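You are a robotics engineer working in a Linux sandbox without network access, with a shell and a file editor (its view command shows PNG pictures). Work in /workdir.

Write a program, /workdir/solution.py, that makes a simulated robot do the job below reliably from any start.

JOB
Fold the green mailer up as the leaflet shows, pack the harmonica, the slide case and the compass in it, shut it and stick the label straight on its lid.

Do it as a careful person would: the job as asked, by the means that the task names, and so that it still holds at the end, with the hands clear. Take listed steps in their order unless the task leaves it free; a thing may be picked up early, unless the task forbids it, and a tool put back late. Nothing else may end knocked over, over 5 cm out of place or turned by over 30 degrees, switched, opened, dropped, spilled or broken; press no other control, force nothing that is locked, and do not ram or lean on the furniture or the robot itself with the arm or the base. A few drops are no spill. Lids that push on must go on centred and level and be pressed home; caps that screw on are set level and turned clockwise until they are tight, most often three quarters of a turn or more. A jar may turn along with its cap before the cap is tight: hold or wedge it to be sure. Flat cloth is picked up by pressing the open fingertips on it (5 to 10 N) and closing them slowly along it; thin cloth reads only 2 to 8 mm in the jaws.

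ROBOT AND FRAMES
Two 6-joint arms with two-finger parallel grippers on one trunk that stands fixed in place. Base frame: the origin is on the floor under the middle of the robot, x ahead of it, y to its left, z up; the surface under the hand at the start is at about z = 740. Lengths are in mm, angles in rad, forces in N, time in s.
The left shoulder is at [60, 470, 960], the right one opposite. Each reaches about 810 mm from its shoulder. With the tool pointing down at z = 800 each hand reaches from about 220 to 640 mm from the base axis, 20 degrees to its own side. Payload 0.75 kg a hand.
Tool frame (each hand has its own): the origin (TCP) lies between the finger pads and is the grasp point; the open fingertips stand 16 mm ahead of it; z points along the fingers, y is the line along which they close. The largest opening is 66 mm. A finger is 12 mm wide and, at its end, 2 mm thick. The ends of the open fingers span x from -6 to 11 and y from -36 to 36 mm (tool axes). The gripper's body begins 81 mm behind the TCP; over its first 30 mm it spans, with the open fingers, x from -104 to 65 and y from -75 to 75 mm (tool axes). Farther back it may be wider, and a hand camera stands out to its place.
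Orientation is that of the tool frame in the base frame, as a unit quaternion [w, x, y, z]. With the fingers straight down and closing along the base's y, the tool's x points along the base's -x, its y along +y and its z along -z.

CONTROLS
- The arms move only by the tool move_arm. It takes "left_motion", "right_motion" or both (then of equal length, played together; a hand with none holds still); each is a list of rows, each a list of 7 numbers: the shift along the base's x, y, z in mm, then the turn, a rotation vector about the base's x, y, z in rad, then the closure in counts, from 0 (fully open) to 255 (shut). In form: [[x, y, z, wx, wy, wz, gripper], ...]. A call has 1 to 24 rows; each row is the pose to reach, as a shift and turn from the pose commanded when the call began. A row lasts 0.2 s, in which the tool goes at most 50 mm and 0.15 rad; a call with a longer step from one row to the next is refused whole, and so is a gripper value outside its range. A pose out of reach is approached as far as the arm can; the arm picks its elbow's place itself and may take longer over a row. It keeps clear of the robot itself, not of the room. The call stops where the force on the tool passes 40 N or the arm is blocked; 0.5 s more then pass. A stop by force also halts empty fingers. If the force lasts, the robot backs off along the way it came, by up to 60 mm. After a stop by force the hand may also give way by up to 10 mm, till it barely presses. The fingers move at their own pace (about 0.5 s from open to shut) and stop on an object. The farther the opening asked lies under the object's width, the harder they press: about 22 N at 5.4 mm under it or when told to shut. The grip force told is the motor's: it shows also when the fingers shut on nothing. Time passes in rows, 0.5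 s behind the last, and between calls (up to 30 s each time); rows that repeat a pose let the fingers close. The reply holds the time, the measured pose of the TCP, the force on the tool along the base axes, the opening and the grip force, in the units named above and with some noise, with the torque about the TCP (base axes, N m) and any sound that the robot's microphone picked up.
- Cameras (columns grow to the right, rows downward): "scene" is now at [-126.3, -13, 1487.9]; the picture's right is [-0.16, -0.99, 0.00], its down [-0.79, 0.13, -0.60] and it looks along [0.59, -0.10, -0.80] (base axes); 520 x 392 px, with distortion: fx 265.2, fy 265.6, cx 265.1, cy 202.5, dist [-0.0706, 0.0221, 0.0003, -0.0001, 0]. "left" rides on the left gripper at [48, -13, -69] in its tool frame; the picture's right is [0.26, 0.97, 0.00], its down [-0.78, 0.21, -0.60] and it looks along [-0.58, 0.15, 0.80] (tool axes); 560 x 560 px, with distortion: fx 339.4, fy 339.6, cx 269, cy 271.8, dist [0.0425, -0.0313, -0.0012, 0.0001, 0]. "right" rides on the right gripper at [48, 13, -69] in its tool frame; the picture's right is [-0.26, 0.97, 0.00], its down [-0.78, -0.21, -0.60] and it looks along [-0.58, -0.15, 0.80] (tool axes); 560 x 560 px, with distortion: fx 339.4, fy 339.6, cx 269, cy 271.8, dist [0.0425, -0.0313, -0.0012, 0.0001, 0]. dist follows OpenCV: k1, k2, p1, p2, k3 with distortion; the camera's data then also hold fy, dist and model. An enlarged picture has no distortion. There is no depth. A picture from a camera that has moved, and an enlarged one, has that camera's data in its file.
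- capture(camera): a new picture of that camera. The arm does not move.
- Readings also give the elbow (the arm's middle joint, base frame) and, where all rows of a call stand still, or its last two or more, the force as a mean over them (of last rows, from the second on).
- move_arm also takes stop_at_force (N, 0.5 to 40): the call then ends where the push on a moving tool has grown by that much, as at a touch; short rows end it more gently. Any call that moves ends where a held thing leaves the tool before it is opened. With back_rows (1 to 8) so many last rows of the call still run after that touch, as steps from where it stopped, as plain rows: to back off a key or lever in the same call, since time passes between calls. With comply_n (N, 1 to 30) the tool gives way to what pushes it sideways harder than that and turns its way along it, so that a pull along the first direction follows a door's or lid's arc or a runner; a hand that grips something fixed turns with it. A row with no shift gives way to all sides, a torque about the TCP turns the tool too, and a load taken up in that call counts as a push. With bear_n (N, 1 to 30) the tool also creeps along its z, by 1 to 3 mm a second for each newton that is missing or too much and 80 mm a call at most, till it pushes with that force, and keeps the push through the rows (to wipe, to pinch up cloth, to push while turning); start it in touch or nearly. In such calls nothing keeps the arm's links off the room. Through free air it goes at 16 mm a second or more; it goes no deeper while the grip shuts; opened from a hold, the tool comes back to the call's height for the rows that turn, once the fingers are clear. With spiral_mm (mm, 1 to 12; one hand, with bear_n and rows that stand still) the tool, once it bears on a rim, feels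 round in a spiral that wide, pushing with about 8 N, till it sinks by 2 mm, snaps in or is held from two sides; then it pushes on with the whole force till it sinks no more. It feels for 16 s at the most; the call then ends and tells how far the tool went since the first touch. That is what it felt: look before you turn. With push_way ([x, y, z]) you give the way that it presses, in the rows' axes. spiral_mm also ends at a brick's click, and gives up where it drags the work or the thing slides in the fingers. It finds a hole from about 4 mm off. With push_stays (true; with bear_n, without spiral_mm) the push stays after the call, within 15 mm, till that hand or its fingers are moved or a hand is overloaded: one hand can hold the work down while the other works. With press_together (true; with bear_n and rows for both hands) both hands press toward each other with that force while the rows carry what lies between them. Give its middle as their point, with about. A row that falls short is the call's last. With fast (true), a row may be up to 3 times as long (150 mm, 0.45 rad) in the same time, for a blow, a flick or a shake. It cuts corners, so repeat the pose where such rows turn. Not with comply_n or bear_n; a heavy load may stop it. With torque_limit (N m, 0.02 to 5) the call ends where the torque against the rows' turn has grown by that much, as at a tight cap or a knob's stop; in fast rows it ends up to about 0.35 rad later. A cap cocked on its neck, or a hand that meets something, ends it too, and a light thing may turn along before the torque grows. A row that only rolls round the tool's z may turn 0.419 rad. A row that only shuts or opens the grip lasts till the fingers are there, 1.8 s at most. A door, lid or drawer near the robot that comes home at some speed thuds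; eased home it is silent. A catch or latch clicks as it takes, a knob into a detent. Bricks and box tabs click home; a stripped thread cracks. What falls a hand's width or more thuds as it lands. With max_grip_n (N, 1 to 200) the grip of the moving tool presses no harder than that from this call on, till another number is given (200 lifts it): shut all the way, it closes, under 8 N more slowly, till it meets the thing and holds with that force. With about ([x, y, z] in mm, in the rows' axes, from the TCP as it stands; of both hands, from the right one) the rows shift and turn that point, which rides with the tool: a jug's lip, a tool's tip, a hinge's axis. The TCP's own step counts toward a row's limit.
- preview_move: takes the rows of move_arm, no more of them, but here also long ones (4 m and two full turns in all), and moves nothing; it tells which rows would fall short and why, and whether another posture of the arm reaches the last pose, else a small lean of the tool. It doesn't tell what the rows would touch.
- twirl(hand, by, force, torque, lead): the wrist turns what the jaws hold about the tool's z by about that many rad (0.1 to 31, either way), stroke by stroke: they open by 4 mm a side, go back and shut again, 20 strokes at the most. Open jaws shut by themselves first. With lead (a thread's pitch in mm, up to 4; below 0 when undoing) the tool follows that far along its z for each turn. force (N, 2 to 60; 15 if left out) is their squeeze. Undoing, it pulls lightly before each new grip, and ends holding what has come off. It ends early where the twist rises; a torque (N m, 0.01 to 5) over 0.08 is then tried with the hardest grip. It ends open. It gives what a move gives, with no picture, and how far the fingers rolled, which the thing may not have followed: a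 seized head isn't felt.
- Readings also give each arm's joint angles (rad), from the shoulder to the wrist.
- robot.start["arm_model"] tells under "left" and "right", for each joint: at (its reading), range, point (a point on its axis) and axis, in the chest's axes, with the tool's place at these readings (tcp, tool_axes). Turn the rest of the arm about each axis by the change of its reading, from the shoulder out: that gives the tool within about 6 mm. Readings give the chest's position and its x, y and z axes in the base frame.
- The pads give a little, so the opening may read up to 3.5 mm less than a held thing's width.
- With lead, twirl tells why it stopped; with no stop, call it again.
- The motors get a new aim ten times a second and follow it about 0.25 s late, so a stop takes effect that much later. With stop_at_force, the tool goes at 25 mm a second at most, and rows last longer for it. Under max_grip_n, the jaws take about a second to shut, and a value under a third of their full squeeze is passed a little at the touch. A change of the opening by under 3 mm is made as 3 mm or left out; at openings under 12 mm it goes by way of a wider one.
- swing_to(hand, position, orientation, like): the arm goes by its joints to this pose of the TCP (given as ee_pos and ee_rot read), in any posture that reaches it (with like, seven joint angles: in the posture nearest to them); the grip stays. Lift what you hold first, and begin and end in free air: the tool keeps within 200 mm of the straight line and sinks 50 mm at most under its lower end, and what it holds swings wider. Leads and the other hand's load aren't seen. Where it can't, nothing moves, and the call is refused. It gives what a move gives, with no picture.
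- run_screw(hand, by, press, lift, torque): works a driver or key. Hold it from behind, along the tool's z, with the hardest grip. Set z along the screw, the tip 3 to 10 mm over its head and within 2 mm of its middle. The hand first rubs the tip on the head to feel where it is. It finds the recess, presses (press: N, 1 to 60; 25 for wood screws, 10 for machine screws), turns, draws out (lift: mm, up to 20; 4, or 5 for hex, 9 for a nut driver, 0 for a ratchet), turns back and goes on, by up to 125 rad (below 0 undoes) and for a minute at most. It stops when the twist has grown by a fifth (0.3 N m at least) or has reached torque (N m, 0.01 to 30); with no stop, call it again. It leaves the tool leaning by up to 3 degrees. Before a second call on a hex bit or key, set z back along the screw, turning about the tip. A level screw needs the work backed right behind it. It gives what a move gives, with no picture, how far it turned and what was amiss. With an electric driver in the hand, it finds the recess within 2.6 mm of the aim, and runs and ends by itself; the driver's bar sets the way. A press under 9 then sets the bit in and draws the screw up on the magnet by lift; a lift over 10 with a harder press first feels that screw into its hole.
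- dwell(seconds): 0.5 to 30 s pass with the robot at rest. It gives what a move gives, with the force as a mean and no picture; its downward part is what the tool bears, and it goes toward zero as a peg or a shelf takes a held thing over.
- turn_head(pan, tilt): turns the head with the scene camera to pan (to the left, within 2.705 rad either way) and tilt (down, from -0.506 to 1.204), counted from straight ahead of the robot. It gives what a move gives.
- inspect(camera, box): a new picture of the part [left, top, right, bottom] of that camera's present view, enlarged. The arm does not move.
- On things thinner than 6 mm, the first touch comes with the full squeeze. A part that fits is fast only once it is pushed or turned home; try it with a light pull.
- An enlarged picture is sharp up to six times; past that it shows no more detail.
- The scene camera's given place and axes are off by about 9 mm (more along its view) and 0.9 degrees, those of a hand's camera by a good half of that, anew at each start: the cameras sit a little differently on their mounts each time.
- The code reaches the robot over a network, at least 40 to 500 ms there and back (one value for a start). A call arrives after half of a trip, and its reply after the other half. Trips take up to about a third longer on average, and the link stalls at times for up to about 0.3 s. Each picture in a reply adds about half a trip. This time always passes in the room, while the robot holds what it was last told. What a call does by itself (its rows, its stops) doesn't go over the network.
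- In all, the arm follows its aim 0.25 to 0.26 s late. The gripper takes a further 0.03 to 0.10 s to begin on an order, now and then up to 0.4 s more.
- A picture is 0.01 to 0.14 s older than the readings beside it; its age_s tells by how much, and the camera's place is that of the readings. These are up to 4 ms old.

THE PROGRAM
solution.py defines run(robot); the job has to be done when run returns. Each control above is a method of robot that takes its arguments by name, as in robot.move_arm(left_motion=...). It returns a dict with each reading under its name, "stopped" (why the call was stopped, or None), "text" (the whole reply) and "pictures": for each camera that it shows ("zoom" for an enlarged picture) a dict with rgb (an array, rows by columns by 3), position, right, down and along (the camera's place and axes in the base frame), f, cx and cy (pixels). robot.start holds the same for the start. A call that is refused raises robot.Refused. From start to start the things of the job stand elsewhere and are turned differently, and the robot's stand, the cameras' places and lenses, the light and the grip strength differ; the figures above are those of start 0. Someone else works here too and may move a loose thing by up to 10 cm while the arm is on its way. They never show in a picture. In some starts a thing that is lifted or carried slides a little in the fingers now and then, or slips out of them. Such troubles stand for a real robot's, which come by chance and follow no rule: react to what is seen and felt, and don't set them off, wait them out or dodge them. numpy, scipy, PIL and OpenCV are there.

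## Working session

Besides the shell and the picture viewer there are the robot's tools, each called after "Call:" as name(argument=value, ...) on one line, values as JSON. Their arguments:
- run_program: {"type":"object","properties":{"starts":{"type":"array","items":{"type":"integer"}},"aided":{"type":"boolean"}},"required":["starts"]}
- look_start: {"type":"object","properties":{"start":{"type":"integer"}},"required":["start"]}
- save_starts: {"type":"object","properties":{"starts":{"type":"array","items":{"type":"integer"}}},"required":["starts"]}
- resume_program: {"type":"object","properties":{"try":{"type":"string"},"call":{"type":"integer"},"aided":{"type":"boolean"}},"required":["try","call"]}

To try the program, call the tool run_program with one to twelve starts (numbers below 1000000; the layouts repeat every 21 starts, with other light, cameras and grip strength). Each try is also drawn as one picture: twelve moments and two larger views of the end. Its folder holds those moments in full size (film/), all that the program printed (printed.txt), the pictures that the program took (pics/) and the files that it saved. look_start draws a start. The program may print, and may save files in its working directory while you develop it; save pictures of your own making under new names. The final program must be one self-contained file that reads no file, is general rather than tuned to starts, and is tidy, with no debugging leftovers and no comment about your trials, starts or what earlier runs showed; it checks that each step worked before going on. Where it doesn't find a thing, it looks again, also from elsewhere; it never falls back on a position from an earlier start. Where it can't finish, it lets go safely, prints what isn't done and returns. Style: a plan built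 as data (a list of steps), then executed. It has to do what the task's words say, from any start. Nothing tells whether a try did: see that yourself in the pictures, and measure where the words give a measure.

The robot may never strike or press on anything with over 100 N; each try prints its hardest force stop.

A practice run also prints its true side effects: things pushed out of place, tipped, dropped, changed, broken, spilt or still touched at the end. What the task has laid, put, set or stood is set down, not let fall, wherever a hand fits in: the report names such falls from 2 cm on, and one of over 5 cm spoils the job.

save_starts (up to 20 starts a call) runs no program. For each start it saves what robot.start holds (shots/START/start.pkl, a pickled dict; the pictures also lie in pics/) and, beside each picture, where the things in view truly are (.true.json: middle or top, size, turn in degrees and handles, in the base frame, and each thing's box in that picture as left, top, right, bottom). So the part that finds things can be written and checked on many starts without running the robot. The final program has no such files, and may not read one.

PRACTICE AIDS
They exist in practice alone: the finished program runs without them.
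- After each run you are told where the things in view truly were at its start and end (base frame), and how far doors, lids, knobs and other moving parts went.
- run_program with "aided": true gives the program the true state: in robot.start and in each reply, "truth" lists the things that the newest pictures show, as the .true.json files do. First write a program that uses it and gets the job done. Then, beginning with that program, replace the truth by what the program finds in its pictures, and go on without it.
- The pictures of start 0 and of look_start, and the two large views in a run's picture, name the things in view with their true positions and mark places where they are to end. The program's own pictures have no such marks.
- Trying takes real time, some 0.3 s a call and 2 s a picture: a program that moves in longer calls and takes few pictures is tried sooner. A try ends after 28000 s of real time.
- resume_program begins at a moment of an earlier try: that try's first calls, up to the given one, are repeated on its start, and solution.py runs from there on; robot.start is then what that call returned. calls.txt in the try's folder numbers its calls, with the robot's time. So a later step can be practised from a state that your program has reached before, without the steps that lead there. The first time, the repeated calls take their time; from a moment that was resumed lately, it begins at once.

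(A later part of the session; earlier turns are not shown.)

View /workdir/pics/a.png

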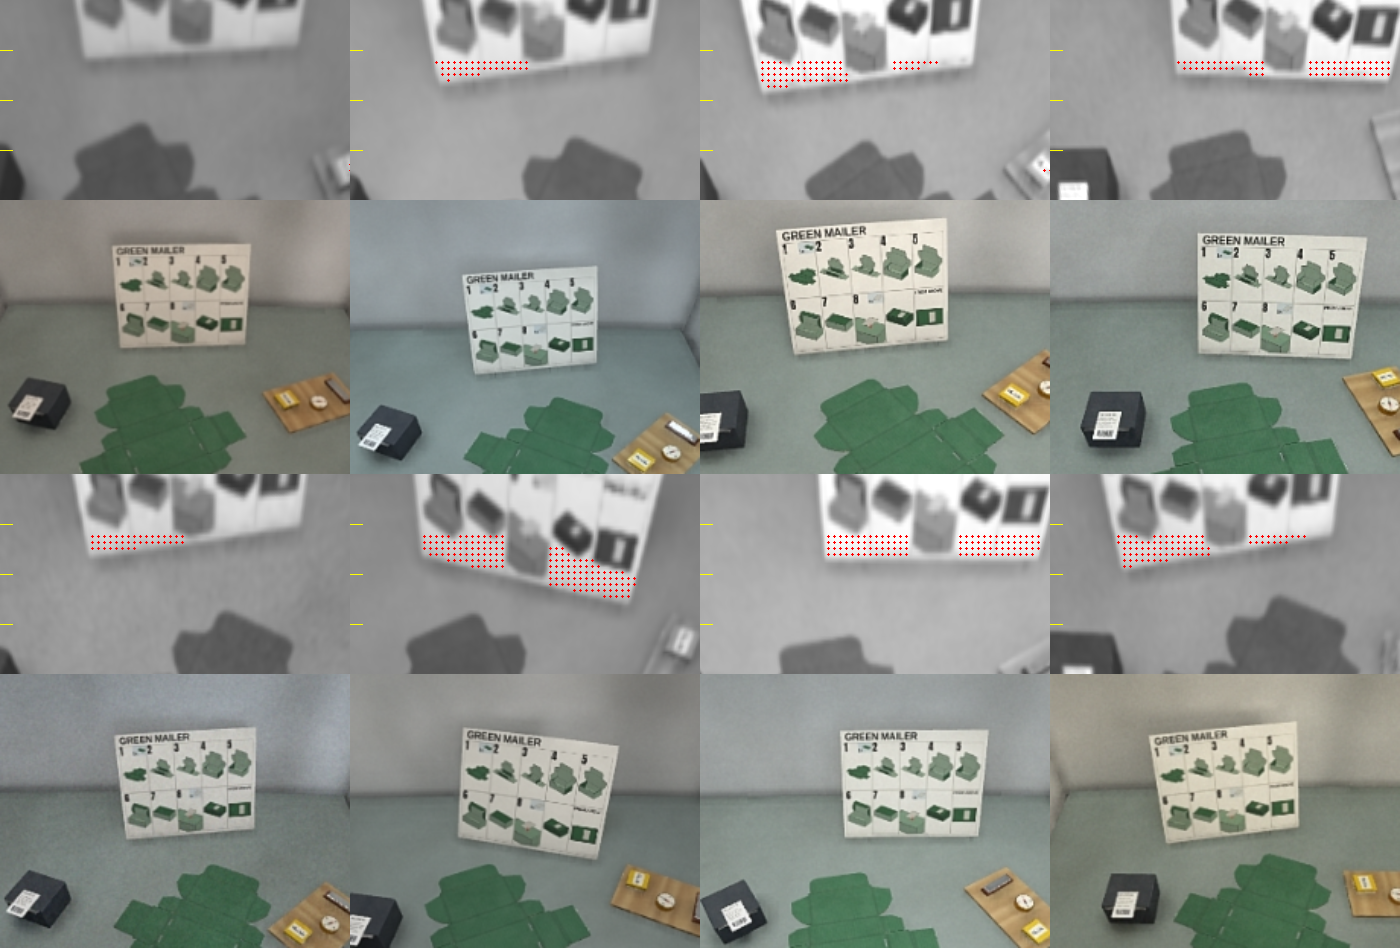

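```bash
cd /workdir; ls; wc -l src/*; cat src/70_sides.py
```

```text
dev
pics
runs
shots
solution.py
src
start0
   91 src/00_head.py
  102 src/10_mailer.py
  360 src/20_arms.py
  187 src/30_vision.py
   94 src/35_calibration.py
  149 src/40_things.py
  143 src/50_job.py
   54 src/55_survey.py
  133 src/60_handling.py
  208 src/65_walls.py
  179 src/70_sides.py
  107 src/75_packing.py
   91 src/80_lid.py
  103 src/85_label.py
   64 src/90_plan.py
 2065 total
# ---------------------------------------------------------------- steps: the side walls

SIDE_WALL = Flat((159.6, 0), ACROSS, 61, sideways(10))


def on_end(y, z, width=OPEN, down=0, roll=0):
    """The flanks of the open fingers on the top edges of the ears, or on the finished side wall.
    The rear fingertip is at (y, z); a roll lifts the other one."""
    return by_finger(np.array([76, y, z]), leaning(-7, 68, roll), width, DEEP, -down * UP)


def inner_wall_back(folds, depth, off=-2):
    """The point depth mm from the inner wall's crease, and the way to push there. The folds are
    those of the outer wall, the rim and the inner wall."""
    cos, sin = cos_sin(np.cumsum([*folds, 90]))
    ways = np.array([cos, np.zeros(4), sin])
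    return ways @ [58, 6.8, depth, off] + [98.2, 0, CARD / 2], ways[:, -1]


def lifting(point, way, lean, force=0, width=OPEN):
    """The outer fingertip at a point, pushing that way."""
    return by_finger(np.array(point), sideways(lean), width, ACROSS, force * way)


def rolling(point, way, lean, force, width):
    """The inner fingertip at a point, pushing that way."""
    return by_finger(point - 3 * DEEP, rot_x(12) @ sideways(lean, True), width, -ACROSS, force * way)


def astride(z, lean, width, force=(0, 0, 0), x=100):
    """The jaws round the side wall, with the outer fingertip on its outside."""
    return by_finger(np.array([x, -3, z]), rot_x(12) @ sideways(lean, True), width, ACROSS, force)


UNDER_EDGE = [lifting((232, 0, 4), UP, 18), lifting((211, 0, 4), UP, 20), lifting((208, 0, 22), UP, 27, 1)]
STANDING_UP = [lifting(*inner_wall_back(folds, depth), lean, force) for folds, depth, lean, force in (
    ((25, 5, 22), 46, 35, 2), ((45, 8, 22), 37, 40, 2), ((70, 8, 20), 18, 48, 2), ((88, 8, 18), 7, 52, 3))]


def raise_side(job, side):
    """Pry the side's edge off the table, get a finger under it and stand the outer wall up."""
    outer, roll = part(side, "outer"), part(side, "roll")
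    if job.state[outer] > 35:
        return
    fold_ears(job, side)
    make_room(job, (-side, [FLOOR_HOLD]), (side, [SIDE_WALL.at(0, 8), *UNDER_EDGE, *STANDING_UP]), *side_work(side))
    press_on(job, {-side: FLOOR_HOLD}, 20, 110 * UP)
    job.travel(side, SIDE_WALL.at(15, 25).shifted(50 * UP))
    for top, press, down in ((40, 9, 5), (44, 12, 8), (48, 14, 11)):
        if job.state[outer] + job.state[roll] < 8:
            pry(job, side, SIDE_WALL, top, press, down, 3)
            job.move(side, SIDE_WALL.at(15, 25).shifted(30 * UP))
            job.look(roll)
    demand(job.state[outer] + job.state[roll] >= 8, "the side wall's edge did not come up")
    job.move(side, UNDER_EDGE[0].shifted(8 * UP), step=12)
    job.move(side, *UNDER_EDGE, step=5)
    job.move(side, *STANDING_UP, step=7); peek(job, '90')
    job.rig.wait(12)
    job.move(side, STANDING_UP[2], lifting(*inner_wall_back((48, 5, 15), 25, -8), 45), step=8)
    job.move(side, job.here(side).backed(40).shifted(40 * UP))
    job.state[outer] = 50
    lift_off(job, -side, approach=110 * UP)
    job.park()
    job.look(outer, roll)
    demand(job.state[outer] > 35, "the side wall springs back too far")


def stand_walls(job, side):
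    """Draw the front and back walls nearly upright by their ears, and then home one after the other,
    with both fingers on the level part of the ears' edges. Past upright the walls are in the way of
    the side's rim, so the fingers spread them again a little."""
    job.hover({side: on_end(37, 120)})
    job.move(side, on_end(37, 110), on_end(37, 76), step=20)
    for _ in range(2):
        job.move(side, on_end(37, 68), on_end(37, 65, OPEN, 8), on_end(26, 60, 46, 8), step=1.5); peek(job, 'stroke')
        job.move(side, on_end(26, 62, 46), on_end(26, 76, 46), on_end(37, 76), step=5)
    job.state.update(front=84, back=80)
    job.look()
    job.move(side, on_end(42, 76, roll=7), on_end(42, 68, roll=7), step=5)
    job.move(side, on_end(42, 64, OPEN, 7, 7), on_end(30, 60, OPEN, 7, 7), step=1.5); peek(job, 'back')
    job.move(side, on_end(31, 60, OPEN, 8, 2), turn=.015)
    job.move(side, on_end(32, 60, 56, 12, -1.7), turn=.015, hold=2); peek(job, 'home')
    job.state.update(front=89, back=89)
    roll = -1.6
    for width, force in ((60, 16), (63.5, 17.5)):
        job.move(side, on_end(4 + width / 2, 60, width, force, roll), hold=2)
        job.look()
        front, back = job.state["front"], job.state["back"]
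        if front < 90.2 and back < 89.8:
            break
        roll += np.clip((front - back - 2) / 3, -1, 1)
    demand(front > 85.5 and back > 83.5, "the front and back walls do not stand upright")


def rolling_at(folds, lean, width, force=6, depth=20, off=-2):
    return rolling(*inner_wall_back(folds, depth, off), lean, force, width)


def first_roll(outer, roll):
    """The inner finger comes down outside of the standing side and pushes it over, so near the
    rim that the rim's crease yields before the inner wall's does."""
    return [rolling_at((outer, roll / 2, roll / 2), 14, 40, 0, 46, -22), rolling_at((85, 8, 12), 18, OPEN, 2),
            rolling_at((90, 14, 15), 18, OPEN), rolling_at((90, 50, 17), 20, OPEN), rolling_at((90, 85, 22), 18, 56)]


def over_top(outer, lean, width, height=52, force=(0, 0, 0)):
    """The jaws round the top of a side that is rolled over, with the outer fingertip on the outer wall."""
    axes = sideways(lean) if lean > 30 else rot_x(12) @ sideways(lean, True)
    return by_finger(on_panel({"right outer": outer}, "right outer", 98.2 + height, 0, -3), axes, width, ACROSS, force)


def up_to_upright(outer, lean, width, height):
    return [over_top(angle, lean, width, height) for angle in np.linspace(outer - 16, 90, 4)]


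def bear_on_rim(job, side):
    """Press the rim of a side that is rolled over down flat, so that its crease yields."""
    way = up_to_upright(job.state[part(side, "outer")], 58, 24, 53)
    job.travel(side, way[0].backed(50))
    job.move(side, *way, step=8); peek(job, 'stood')
    job.move(side, over_top(90, 58, 13, 57, (-4, 0, 0)), over_top(90, 58, 10, 54, (-4, 0, -10)),
             over_top(90, 58, 10, 51, (-6, 0, -29)), step=3); peek(job, 'borne')
    job.rig.wait(10)
    job.move(side, over_top(90, 58, 10, 54), *way[::-1], way[0].backed(60), step=8)


PINCHING = [astride(16, 12, 43, x=101), astride(13, 5, 32, x=101), astride(14, 5, 24)]


def side_work(side):
    return [(-side, [on_end(30, 60, 56)]), (side, [*first_roll(50, 18), *PINCHING, astride(16, -14, 10)])]


def pinch_side(job, side):
    """Pinch the inner wall to the outer one and rock the hand till both tabs click home; count the clicks."""
    arm = job.rig.arms[side]
    said = job.move(side, *PINCHING[:2], step=4, turn=.05); peek(job, '32')
    demand(arm.miss() < 13, "the inner wall does not go down")
    said += job.move(side, PINCHING[2], step=2)
    said += job.move(side, astride(16, 5, 12).opened(0), step=2, hold=5, max_grip_n=200); peek(job, 'shut')
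    demand(arm.width < 16, "the walls do not come together")
    for lean in (5, -2, -8, -14):
        if said.count("click") < 2:
            said += job.move(side, astride(16, lean, 10, -8 * UP).opened(0), hold=1, turn=.03); peek(job, str(lean))
    said += job.move(side, astride(16, 0, 10).opened(0), turn=.05)
    said += job.move(side, astride(16, 0, 10).opened(34), hold=2)
    job.move(side, job.here(side).backed(85), step=15)
    return said.count("click")


def lock_side(job, side):
    """While the other hand holds the mailer and its walls, roll the inner wall in and lock it."""
    outer, roll, was_up = part(side, "outer"), part(side, "roll"), job.locked(side)
    make_room(job, *side_work(side))
    if job.locked(-side):
        press_on(job, {-side: on_end(20, 65, 36)}, 12, 50 * UP)
    else:
        stand_walls(job, -side)
        peek(job, 'on ears')
    if was_up or job.state[roll] > 70:
        if not was_up:
            bear_on_rim(job, side)
        way = up_to_upright(job.state[outer], 20, 44, 47)
    else:
        way = first_roll(job.state[outer], job.state[roll])
    job.travel(side, way[0].shifted(40 * UP))
    job.move(side, *way[:-2], step=8); peek(job, 'up')
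    job.state[outer] = 85
    job.confirm()
    job.move(side, way[-2], step=4); peek(job, '50')
    job.move(side, way[-1], step=4); peek(job, 'level')
    job.state.update({outer: 90, roll: 180})
    clicks = pinch_side(job, side)
    lift_off(job, -side, approach=60 * UP)
    job.park()
    job.look(outer, **{part(-side, ear.name): 5 for ear in EARS})
    demand(job.locked(side) and (was_up or clicks), "the side wall's tabs did not take")
    job.state.update({"front": 89.5, "back": 89.5, outer: 90, roll: 180, **{part(side, e.name): 90 for e in EARS}})
```

```bash
cd /workdir; cat src/00_head.py src/10_mailer.py src/20_arms.py
```

```text
"""Fold the green mailer, pack it, shut it and label it.

The job is the list PLAN at the end of this file. Lengths are in mm, forces in N; angles are in
degrees, except joint angles and the yaw of a pose (rad). A pose is (x, y, yaw) on the table.
The mailer's frame has its origin under the middle of its floor, x to the right, y towards the
lid and z up. Hand targets are poses of the fingertips.
"""
import re
from collections import namedtuple
from itertools import product

import cv2
import numpy as np
from scipy.ndimage import map_coordinates
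from scipy.optimize import least_squares
from scipy.sparse.csgraph import dijkstra
from scipy.spatial import cKDTree
from scipy.spatial.transform import Rotation

TABLE = 740.0
UP = np.array([0, 0, 1.0])
NO_POINTS = np.zeros((0, 3))
LEFT, RIGHT = -1, 1
HAND = {LEFT: "left", RIGHT: "right"}


class Failed(Exception):
    """A step did not have its effect."""


def demand(condition, complaint):
    if not condition:
        raise Failed(complaint)


# ---------------------------------------------------------------- rotations and frames

def unit(v):
    return np.asarray(v, float) / np.linalg.norm(v)


def spin(vector):
    """The rotation matrix of a rotation vector."""
    return cv2.Rodrigues(np.array(vector, float))[0]


def turn_between(start, end):
    return Rotation.from_matrix(end @ start.T).as_rotvec()


def rot_x(degrees):
    return spin([np.radians(degrees), 0, 0])


def rot_y(degrees):
    return spin([0, np.radians(degrees), 0])


def rot_z(degrees):
    return spin([0, 0, np.radians(degrees)])


def cos_sin(degrees):
    return np.cos(np.radians(degrees)), np.sin(np.radians(degrees))


def tool_axes(fingers, jaws):
    """The orientation whose fingers point one way and close along another."""
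    z = unit(fingers)
    y = unit(np.asarray(jaws, float) - z * np.dot(jaws, z))
    return np.c_[np.cross(y, z), y, z]


def frame(pose):
    return spin([0, 0, pose[2]]), np.array([pose[0], pose[1], TABLE])


def to_world(pose, points):
    rot, origin = frame(pose)
    return np.asarray(points, float) @ rot.T + origin


def to_local(pose, points):
    rot, origin = frame(pose)
    return (np.asarray(points, float) - origin) @ rot


def lattice(xs, ys, zs):
    return np.stack(np.meshgrid(xs, ys, zs, indexing="ij"), -1).reshape(-1, 3).astype(float)


# ---------------------------------------------------------------- the mailer as a hinged model

CARD = 2.8
Panel = namedtuple("Panel", "parent hinge outward outline")


def part(side, name):
    return HAND[side] + " " + name


def make_panels():
    def square(x0, x1, y0, y1):
        return [(x0, y0), (x1, y0), (x1, y1), (x0, y1)]

    flap = [(83, 224.5), (83, 254), (81, 263.5), (76, 271), (68.5, 276), (59, 278)]
    ear = [(95, 60.5), (148, 61), (148, 97.8), (122.5, 111.8), (95, 113.8)]
    wing = [(87, 118), (96, 118.5), (105, 123.5), (126, 147.5), (137, 164), (137, 201.5), (87, 219)]
    panels = {
        "floor": Panel(None, None, None, square(-98, 98, -56.5, 56.5)),
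        "front": Panel("floor", (0, -56.5), (0, -1), square(-96, 96, -115.3, -56.5)),
        "back": Panel("floor", (0, 56.5), (0, 1), square(-96, 96, 56.5, 115)),
        "lid": Panel("back", (0, 115), (0, 1), square(-88, 88, 115, 224.5)),
        "flap": Panel("lid", (0, 224.5), (0, 1), flap + [(-x, y) for x, y in flap[::-1]]),
    }
    for s in HAND:
        for name, parent, hinge, outline in (
                ("front ear", "front", 95, [(x, -y) for x, y in ear]),
                ("back ear", "back", 95, ear),
                ("outer", "floor", 98.2, square(98.2, 156.2, -58, 58)),
                ("rim", part(s, "outer"), 156.2, square(156.2, 163, -54, 54)),
                ("inner", part(s, "rim"), 163, [(163, -54), (220.5, -51), (220.5, 51), (163, 54)]),
                ("wing", "lid", 87, wing)):
            panels[part(s, name)] = Panel(parent, (s * hinge, 0), (s, 0), [(s * x, y) for x, y in outline])
    return {name: p._replace(outline=np.array(p.outline, float)) for name, p in panels.items()}


PANELS = make_panels()
FOLDS = [name.replace("inner", "roll") for name in PANELS if not name.endswith(("floor", "rim"))]


def borders(outline):
    """The corners, next corners and outward normals of a convex outline."""
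    ends = np.roll(outline, -1, 0)
    normals = (ends - outline)[:, ::-1] * [1, -1] / np.linalg.norm(ends - outline, axis=1)[:, None]
    return outline, ends, normals * np.sign((outline[0] - outline.mean(0)) @ normals[0])


def within(outline, points):
    corners, _, normals = borders(outline)
    return (points[:, :2] @ normals.T - (corners * normals).sum(1)).max(1) < 0


def cut_edges(outline):
    """Short pieces (start, end, outward normal) of an outline where no other panel joins it."""
    pieces = []
    for a, b, normal in zip(*borders(outline)):
        stops = np.linspace(a, b, int(np.linalg.norm(b - a) / 8) + 2)
        pieces += [(p, q, normal) for p, q in zip(stops, stops[1:])]
    pieces = np.array(pieces)
    beyond = (pieces[:, 0] + pieces[:, 1]) / 2 + 1.5 * pieces[:, 2]
    return pieces[~np.any([within(p.outline, beyond) for p in PANELS.values()], 0)]


def at_height(points, z):
    return np.concatenate([points, np.full(points.shape[:-1] + (1,), z)], -1)


def fill(outline):
    low, high = outline.min(0) + .5, outline.max(0) - .5
    points = lattice(*[np.linspace(a, b, int((b - a) / 11) + 2) for a, b in zip(low, high)], [CARD / 2])
    return np.vstack([points[within(outline, points)], at_height(outline, CARD / 2)])


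CUTS = {name: cut_edges(p.outline) for name, p in PANELS.items()}
FILLS = {name: fill(p.outline) for name, p in PANELS.items()}


def fold_frames(folds):
    """Each panel's (rotation, shift) in the mailer's frame. A side's 'roll' is its rim's and
    its inner wall's folds together."""
    frames = {"floor": (np.eye(3), np.zeros(3))}
    for name, panel in list(PANELS.items())[1:]:
        rolled = name.endswith(("rim", "inner"))
        angle = folds.get(name.split()[0] + " roll", 0) / 2 if rolled else folds.get(name, 0)
        rot = spin(np.radians(angle) * np.array([panel.outward[1], -panel.outward[0], 0]))
        hinge = np.array([*panel.hinge, CARD / 2])
        outer_rot, shift = frames[panel.parent]
        frames[name] = outer_rot @ rot, outer_rot @ (hinge - rot @ hinge) + shift
    return frames


def on_panel(folds, name, x, y, off=0):
    """Where the point (x, y) of the flat blank lies, off its middle plane towards the inside."""
    rot, shift = fold_frames(folds)[name]
    return rot @ [x, y, CARD / 2 + off] + shift


def card_points(pose, folds):
    return to_world(pose, np.vstack([FILLS[name] @ rot.T + shift
                                     for name, (rot, shift) in fold_frames(folds).items()]))


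# ---------------------------------------------------------------- the arms

TIP = np.array([2.5, 0, 16.0])
LINKS = np.array([[0, 0, 0], [59.55, 0, 300], [0, 0, 200], [0, 0, 100], [0, 0, 104.7], [0, 0, 95]])
JOINT_ENDS = np.array([[-3.05, -1.815, .035, -3.05, -1.83, -3.05], [3.05, 1.222, 3.1, 3.05, 2.199, 3.05]])
JOINT_STIFFNESS = np.array([100, 265, 227, 60, 210, 60.0])
DOWN = np.diag([-1.0, 1, -1])
OPEN = 66
Order = namedtuple("Order", "tcp axes width")


class Aim(namedtuple("Aim", "tip axes width force", defaults=(None, (0, 0, 0)))):
    """A pose of the fingertips, the opening (None keeps it) and the force to push with."""

    def shifted(self, by):
        return self._replace(tip=np.add(self.tip, by))

    def backed(self, by):
        return self.shifted(-by * self.axes[:, 2])

    def opened(self, width):
        return self._replace(width=width)

    def pushing(self, force):
        return self._replace(force=np.multiply(force, 1.0))

    def mirrored(self, side):
        flip = np.array([side, 1, 1])
        return Aim(flip * self.tip, flip[:, None] * self.axes * [1, side, 1], self.width, flip * self.force)

    def based(self, pose, side):
        """In the base frame, an aim that is written for the right hand in the frame of this pose.
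        The left hand works in its mirror image."""
        rot, aim = frame(pose)[0], self.mirrored(side)
        return Aim(to_world(pose, aim.tip), rot @ aim.axes, aim.width, rot @ aim.force)

    def seen_from(self, pose, side):
        rot = frame(pose)[0]
        return Aim(to_local(pose, self.tip), rot.T @ self.axes, self.width, rot.T @ self.force).mirrored(side)


def shoulder(side):
    return np.array([60, -470 * side, 960.0])


def forward(side, joints):
    """TCP, tool axes, and each joint's point and axis. The joints may be a stack of postures."""
    rot, point, pivots, axes = np.eye(3), shoulder(side) + 0 * joints[..., :3], [], []
    for k, link in enumerate(LINKS):
        axis = np.array([0, 0, side] if k in (0, 3, 5) else [0, 1, 0])
        rot = rot @ Rotation.from_rotvec(joints[..., k, None] * axis).as_matrix()
        pivots.append(point)
        axes.append(rot @ axis)
        point = point + rot @ link
    return point, rot, np.stack(pivots, -2), np.stack(axes, -2)


def postures(side, aim):
    """The joints that reach an aim, with the wrist bent down and with it bent up."""
    wrist = aim.tip - aim.axes @ (TIP + [0, 0, 200]) - shoulder(side)
    upper, fore = np.hypot(59.55, 300), 300
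    bend = (wrist @ wrist - upper ** 2 - fore ** 2) / (2 * upper * fore)
    if bend > 1:
        raise Failed("a place is out of reach")
    bend, crank, swivel = np.arccos(bend), np.arctan2(59.55, 300), np.arctan2(wrist[1], wrist[0])
    lift = (np.arctan2(np.hypot(*wrist[:2]), wrist[2])
            - np.arctan2(fore * np.sin(bend), upper + fore * np.cos(bend)))
    forearm = spin([0, 0, swivel]) @ spin([0, lift + bend, 0])
    a, b, c = Rotation.from_matrix(forearm.T @ aim.axes).as_euler("ZYZ")
    return [np.array([swivel, lift - crank, bend + crank, *angles]) * [side, 1, 1, side, 1, side]
            for angles in ((a, b, c), (a - np.copysign(np.pi, a), -b, c - np.copysign(np.pi, c)))]


def freedom(side, aims, bent_up=False):
    """How many degrees the joints keep from their ends and from a straight wrist along these aims."""
    try:
        joints = np.unwrap([postures(side, aim)[bent_up] for aim in aims], axis=0)
    except Failed:
        return -90
    return np.degrees(min((joints - JOINT_ENDS[0]).min(), (JOINT_ENDS[1] - joints).min(),
                          abs(joints[:, 4]).min(), joints[:, 2].min() - .45))


def joint_lag(side, joints, heading):
    """How far weight and friction leave the joints off their command when they head that way."""
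    _, axes, pivots, joint_axes = forward(side, joints)
    centres = np.vstack([.3 * pivots[1] + .7 * pivots[2], (pivots[2:5] + pivots[3:]) / 2,
                         pivots[5] + axes @ [-12, 0, -5]])
    weights = np.outer([.79, .32, .41, .115, .85], -9.81e-3 * UP)
    upper, fore = (joint_axes[k] @ np.cross(centres[k - 1:] - pivots[k], weights[k - 1:]).sum(0) for k in (1, 2))
    sag = np.array([0, .07 + .145 * upper, .1 * fore, 0, .05, 0])
    friction = np.array([.13, .145 * upper - .09, .55, .15, .25, .2])
    return np.radians(sag - friction * heading)


def tip_slopes(side, joints):
    """How the fingertips shift with each joint, a row each."""
    tcp, axes, pivots, joint_axes = forward(side, joints)
    return np.cross(joint_axes, tcp + axes @ TIP - pivots)


class Arm:
    """One arm: its readings, the errors in them, and what it was last told."""

    def __init__(self, side, reading):
        self.side = side
        self.errors = np.zeros(12)  # six joint offsets, then the turn and the shift of the camera's mount
        self.read(reading)
        self.rest()

    @property
    def offsets(self):
        return self.errors[:6]

    def read(self, reading):
        name = HAND[self.side]
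        self.joints = np.delete(reading[name + "_joint angles"], 2)
        self.tcp, self.width = np.array(reading[name + "_ee_pos"]), reading[name + "_width"]
        self.squeeze = reading[name + "_grasp_force"]

    def true_aim(self):
        tcp, axes = forward(self.side, self.joints + self.offsets)[:2]
        return Aim(self.tcp + tcp - forward(self.side, self.joints)[0] + axes @ TIP, axes, self.width)

    def miss(self):
        return np.linalg.norm(self.true_aim().tip - self.aim.tip)

    def rest(self):
        self.aim = self.true_aim()
        self.planned, self.heading, self.trim = self.joints, np.zeros(6), np.zeros(6)
        self.order = self.command(self.width)

    def command(self, width):
        joints = self.planned - joint_lag(self.side, self.planned, self.heading) + self.trim
        return Order(*forward(self.side, joints)[:2], width)

    def head_for(self, aim):
        """The command under which the soft joints bring the fingertips to the aim and push there."""
        joints = min(postures(self.side, aim), key=lambda q: abs(q - self.planned).sum()) - self.offsets
        joints += tip_slopes(self.side, joints) @ aim.force / 1000 / JOINT_STIFFNESS
        self.heading = np.clip(self.heading + (joints - self.planned) / np.radians(.08), -1, 1)
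        self.aim, self.planned, self.trim = aim, joints, .9 * self.trim
        return self.command(aim.width)

    def correct(self, error):
        """The command that takes this error out of the fingertips' place."""
        slopes = tip_slopes(self.side, self.joints)[:3]
        for k, change in enumerate(-np.linalg.solve(slopes @ slopes.T + 400 * np.eye(3), slopes @ error)):
            if abs(change) * np.linalg.norm(slopes[k]) < .4:
                continue
            goes_on = self.heading[k] * np.sign(change) > .9
            self.trim[k] = change + (self.trim[k] if goes_on else self.joints[k] - self.planned[k])
            self.heading[k] = np.sign(change)
        return self.command(self.aim.width)


def between(start, end, share):
    """The aim or command part of the way from one to another."""
    return type(start)(*[spin(share * turn_between(a, b)) @ a if np.ndim(a) == 2 else a + share * np.subtract(b, a)
                         for a, b in zip(start, end)])


def in_rows(start, ends, step, turn):
    """Rows that lead all hands through the ends, in steps of at most that length, turn and 3 N."""
    rows = []
    for end in ends:
        sizes = [np.linalg.norm(turn_between(start[s].axes, e.axes)) / turn for s, e in end.items()]
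        sizes += [np.linalg.norm(np.subtract(a, b)) / most for s in end
                  for a, b, most in zip(start[s][::3], end[s][::3], (step, 3))]
        count = max(1, int(np.ceil(max(sizes) - 1e-6)))
        rows += [{s: between(start[s], end[s], (k + 1) / count) for s in end} for k in range(count)]
        start = end
    return rows


class Rig:
    """Both arms, moved by aims in the base frame."""

    def __init__(self, robot):
        self.robot = robot
        self.arms = {side: Arm(side, robot.start) for side in HAND}
        self.hold_still()

    def read(self, reply):
        for arm in self.arms.values():
            arm.read(reply)
        return reply

    def wait(self, seconds):
        self.read(self.robot.dwell(seconds=seconds))

    def set_order(self, arm):
        x, y, z, w = Rotation.from_matrix(arm.order.axes).as_quat()
        return self.read(self.robot.swing_to(hand=HAND[arm.side], position=arm.order.tcp.tolist(),
                                             orientation=np.array([w, x, y, z]).tolist(),
                                             like=np.insert(arm.planned, 2, 0).tolist()))

    def hold_still(self):
        """Command both hands to where they stand, which gives rows a known origin again."""
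        for arm in self.arms.values():
            width = arm.order.width
            arm.rest()
            arm.aim, arm.order = arm.aim.opened(width), arm.order._replace(width=width)
            try:
                self.set_order(arm)
            except self.robot.Refused:
                arm.order = Order(*forward(arm.side, arm.joints)[:2], width)

    def swing(self, side, joints):
        """Go by the joints, through free air, to these true joint angles; by rows where that is refused."""
        arm = self.arms[side]
        arm.planned, arm.trim = joints - arm.offsets, np.zeros(6)
        arm.heading = np.sign(arm.planned - arm.joints)
        tcp, axes = forward(side, joints)[:2]
        before = arm.order
        arm.aim, arm.order = Aim(tcp + axes @ TIP, axes, before.width), arm.command(before.width)
        try:
            stopped = self.set_order(arm)["stopped"]
        except self.robot.Refused:
            goal, arm.order, stopped = arm.order, before, None
            self.play([{side: goal}])
        if stopped:
            self.hold_still()
            raise Failed(stopped)

    def send(self, rows, options):
        motions = {HAND[side] + "_motion": [
            [*(row[side].tcp - arm.order.tcp).tolist(), *turn_between(arm.order.axes, row[side].axes).tolist(),
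             int(round(255 * (1 - np.clip(row[side].width / OPEN, 0, 1))))] for row in rows]
            for side, arm in self.arms.items() if side in rows[0]}
        reply = self.read(self.robot.move_arm(**motions, **options))
        for side, order in rows[-1].items():
            self.arms[side].order = order
        return reply

    def play(self, rows, **options):
        """Send rows of commands and return the replies' text. Card that slides off a finger stops
        a call; the rows then go on."""
        said, stops = "", 0
        while rows:
            orders = {side: arm.order for side, arm in self.arms.items()}
            rows = in_rows(orders, rows, 46, .125)
            far = [k for k, row in enumerate(rows)
                   if any(np.linalg.norm(turn_between(orders[s].axes, row[s].axes)) > 1.3 for s in row)]
            count = min(24, len(rows), *far)
            reply = self.send(rows[:count], options)
            said += reply["text"]
            short = re.search(r"short by ([\d.]+) mm", reply["text"])
            if reply["stopped"] or short:
                plans = {side: dict(vars(arm)) for side, arm in self.arms.items()}
                self.hold_still()
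                stops += 1
                harmless = "left the tool" in reply["stopped"] if reply["stopped"] else float(short[1]) < 5
                if stops > 6 or not harmless:
                    raise Failed(reply["stopped"] or "a place is out of reach")
                for side, arm in self.arms.items():
                    vars(arm).update({key: plans[side][key] for key in ("aim", "planned", "heading", "trim")})
                if reply["stopped"]:
                    count = int(re.search(r"row (\d+)", reply["stopped"])[1]) - 1
                rows = [{**orders, **row} for row in rows]
            rows = rows[count:]
        return said

    def move(self, ways, step=25, turn=.11, hold=0, **options):
        """Lead hands along equally long lists of aims, at step mm and turn rad a row at most."""
        start = {side: self.arms[side].aim for side in ways}
        ends, last = [], start
        for aims in zip(*ways.values()):
            last = {s: a.opened(last[s].width if a.width is None else a.width) for s, a in zip(ways, aims)}
            ends.append(last)
        rows = in_rows(start, ends + ends[-1:] * hold, step, turn)
        orders = [{s: self.arms[s].head_for(aim) for s, aim in row.items()} for row in rows]
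        return self.play(orders, **options)

    def settle(self, side):
        """Bring the fingertips close to their aim in free air."""
        arm = self.arms[side]
        for _ in range(3):
            error = arm.true_aim().tip - arm.aim.tip
            if np.linalg.norm(error) < 2.2:
                break
            self.play([{side: arm.correct(.7 * error)}])


# ---------------------------------------------------------------- ways through free air

HAND_BALLS = np.array([(0, y, -93, 21) for y in range(-60, 61, 20)] + [(0, 0, z, 38) for z in range(-225, -120, 25)]
                      + [(-108, 0, -117, 29), (-85, 0, -117, 29), (-50, 0, -122, 20), (49, 0, -78, 25)])
FINGER_BALLS = np.array([(2.5, 1, 11, 7), (2, 4, -2, 11), (1, 9, -20, 18), (0, 15, -45, 25), (0, 17, -68, 24)])
ROOMY = 25


def hand_balls(width):
    """Balls (x, y, z, radius) in the tool frame that cover a hand."""
    finger = FINGER_BALLS + [0, width / 2, 0, 0]
    return np.vstack([HAND_BALLS, finger, finger * [1, -1, 1, 1]])


def arm_balls(side, joints, width, load=()):
    """Centres and radii of balls that cover an arm and its load in a stack of postures."""
    tcp, axes, pivots, _ = forward(side, joints)
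    balls = np.vstack([hand_balls(width), *load])
    shares = np.linspace(0, .85, 7)[:, None]
    forearm = pivots[:, None, 2] * (1 - shares) + pivots[:, None, 4] * shares
    return (np.hstack([tcp[:, None] + balls[:, :3] @ axes.transpose(0, 2, 1), forearm]),
            np.r_[balls[:, 3], np.full(len(shares), 40)])


def free_room(tree, points):
    """How far points are from the obstacles in the tree and from the robot's trunk."""
    return np.minimum(tree.query(points, distance_upper_bound=80)[0],
                      np.maximum(points[..., 0] - 168, points[..., 2] - 873))


class Router:
    """Finds joint postures that lead one arm clear of the table, the things, the trunk and the other arm."""

    def __init__(self, rig, side, obstacles, load=()):
        self.side, self.arm, self.load = side, rig.arms[side], load
        other = rig.arms[-side]
        centres, self.other_radii = arm_balls(-side, (other.joints + other.offsets)[None], other.width)
        self.other, self.tree = centres[0], cKDTree(obstacles)

    def room(self, joints):
        centres, radii = arm_balls(self.side, joints, self.arm.width, self.load)
        gaps = [free_room(self.tree, centres), centres[..., 2] - TABLE,
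                (np.linalg.norm(centres[:, :, None] - self.other, axis=-1) - self.other_radii).min(-1)]
        return (np.min(gaps, 0) - radii).min(1)

    def leg_cost(self, start, end):
        length = np.linalg.norm((end - start) * [1, 1, 1, .4, .5, .3])
        room = self.room(np.linspace(start, end, int(length / .03) + 2))
        return .1 + length + (np.maximum(0, ROOMY - room) ** 2).sum() / 400 + 30 * (room.min() < 0)

    def stops_near(self, joints):
        tcp, axes = forward(self.side, joints)[:2]
        aim, out = Aim(tcp + axes @ TIP, axes), np.array([0, -self.side, 0])
        for by in (70 * UP, 150 * UP, -80 * axes[:, 2], 60 * UP + 120 * out, 140 * UP + 200 * out):
            if freedom(self.side, [aim.shifted(by)], bool(joints[4] < 0)) > 2:
                yield postures(self.side, aim.shifted(by))[bool(joints[4] < 0)]

    def route(self, goal):
        start = self.arm.joints + self.arm.offsets
        if self.room(np.linspace(start, goal, 40)).min() > ROOMY:
            return [start, goal]
        stops = [start, goal, *self.stops_near(start), *self.stops_near(goal), postures(self.side, home(self.side))[0]]
        costs = np.zeros((len(stops), len(stops)))
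        for i, j in zip(*np.triu_indices(len(stops), 1)):
            costs[i, j] = self.leg_cost(stops[i], stops[j])
        before = dijkstra(costs, directed=False, indices=1, return_predecessors=True)[1]
        way = [0]
        while way[-1] != 1:
            way.append(before[way[-1]])
        return [stops[k] for k in way]


def home(side):
    return Aim(np.array([280, -430.0 * side, 1000]), DOWN)
```

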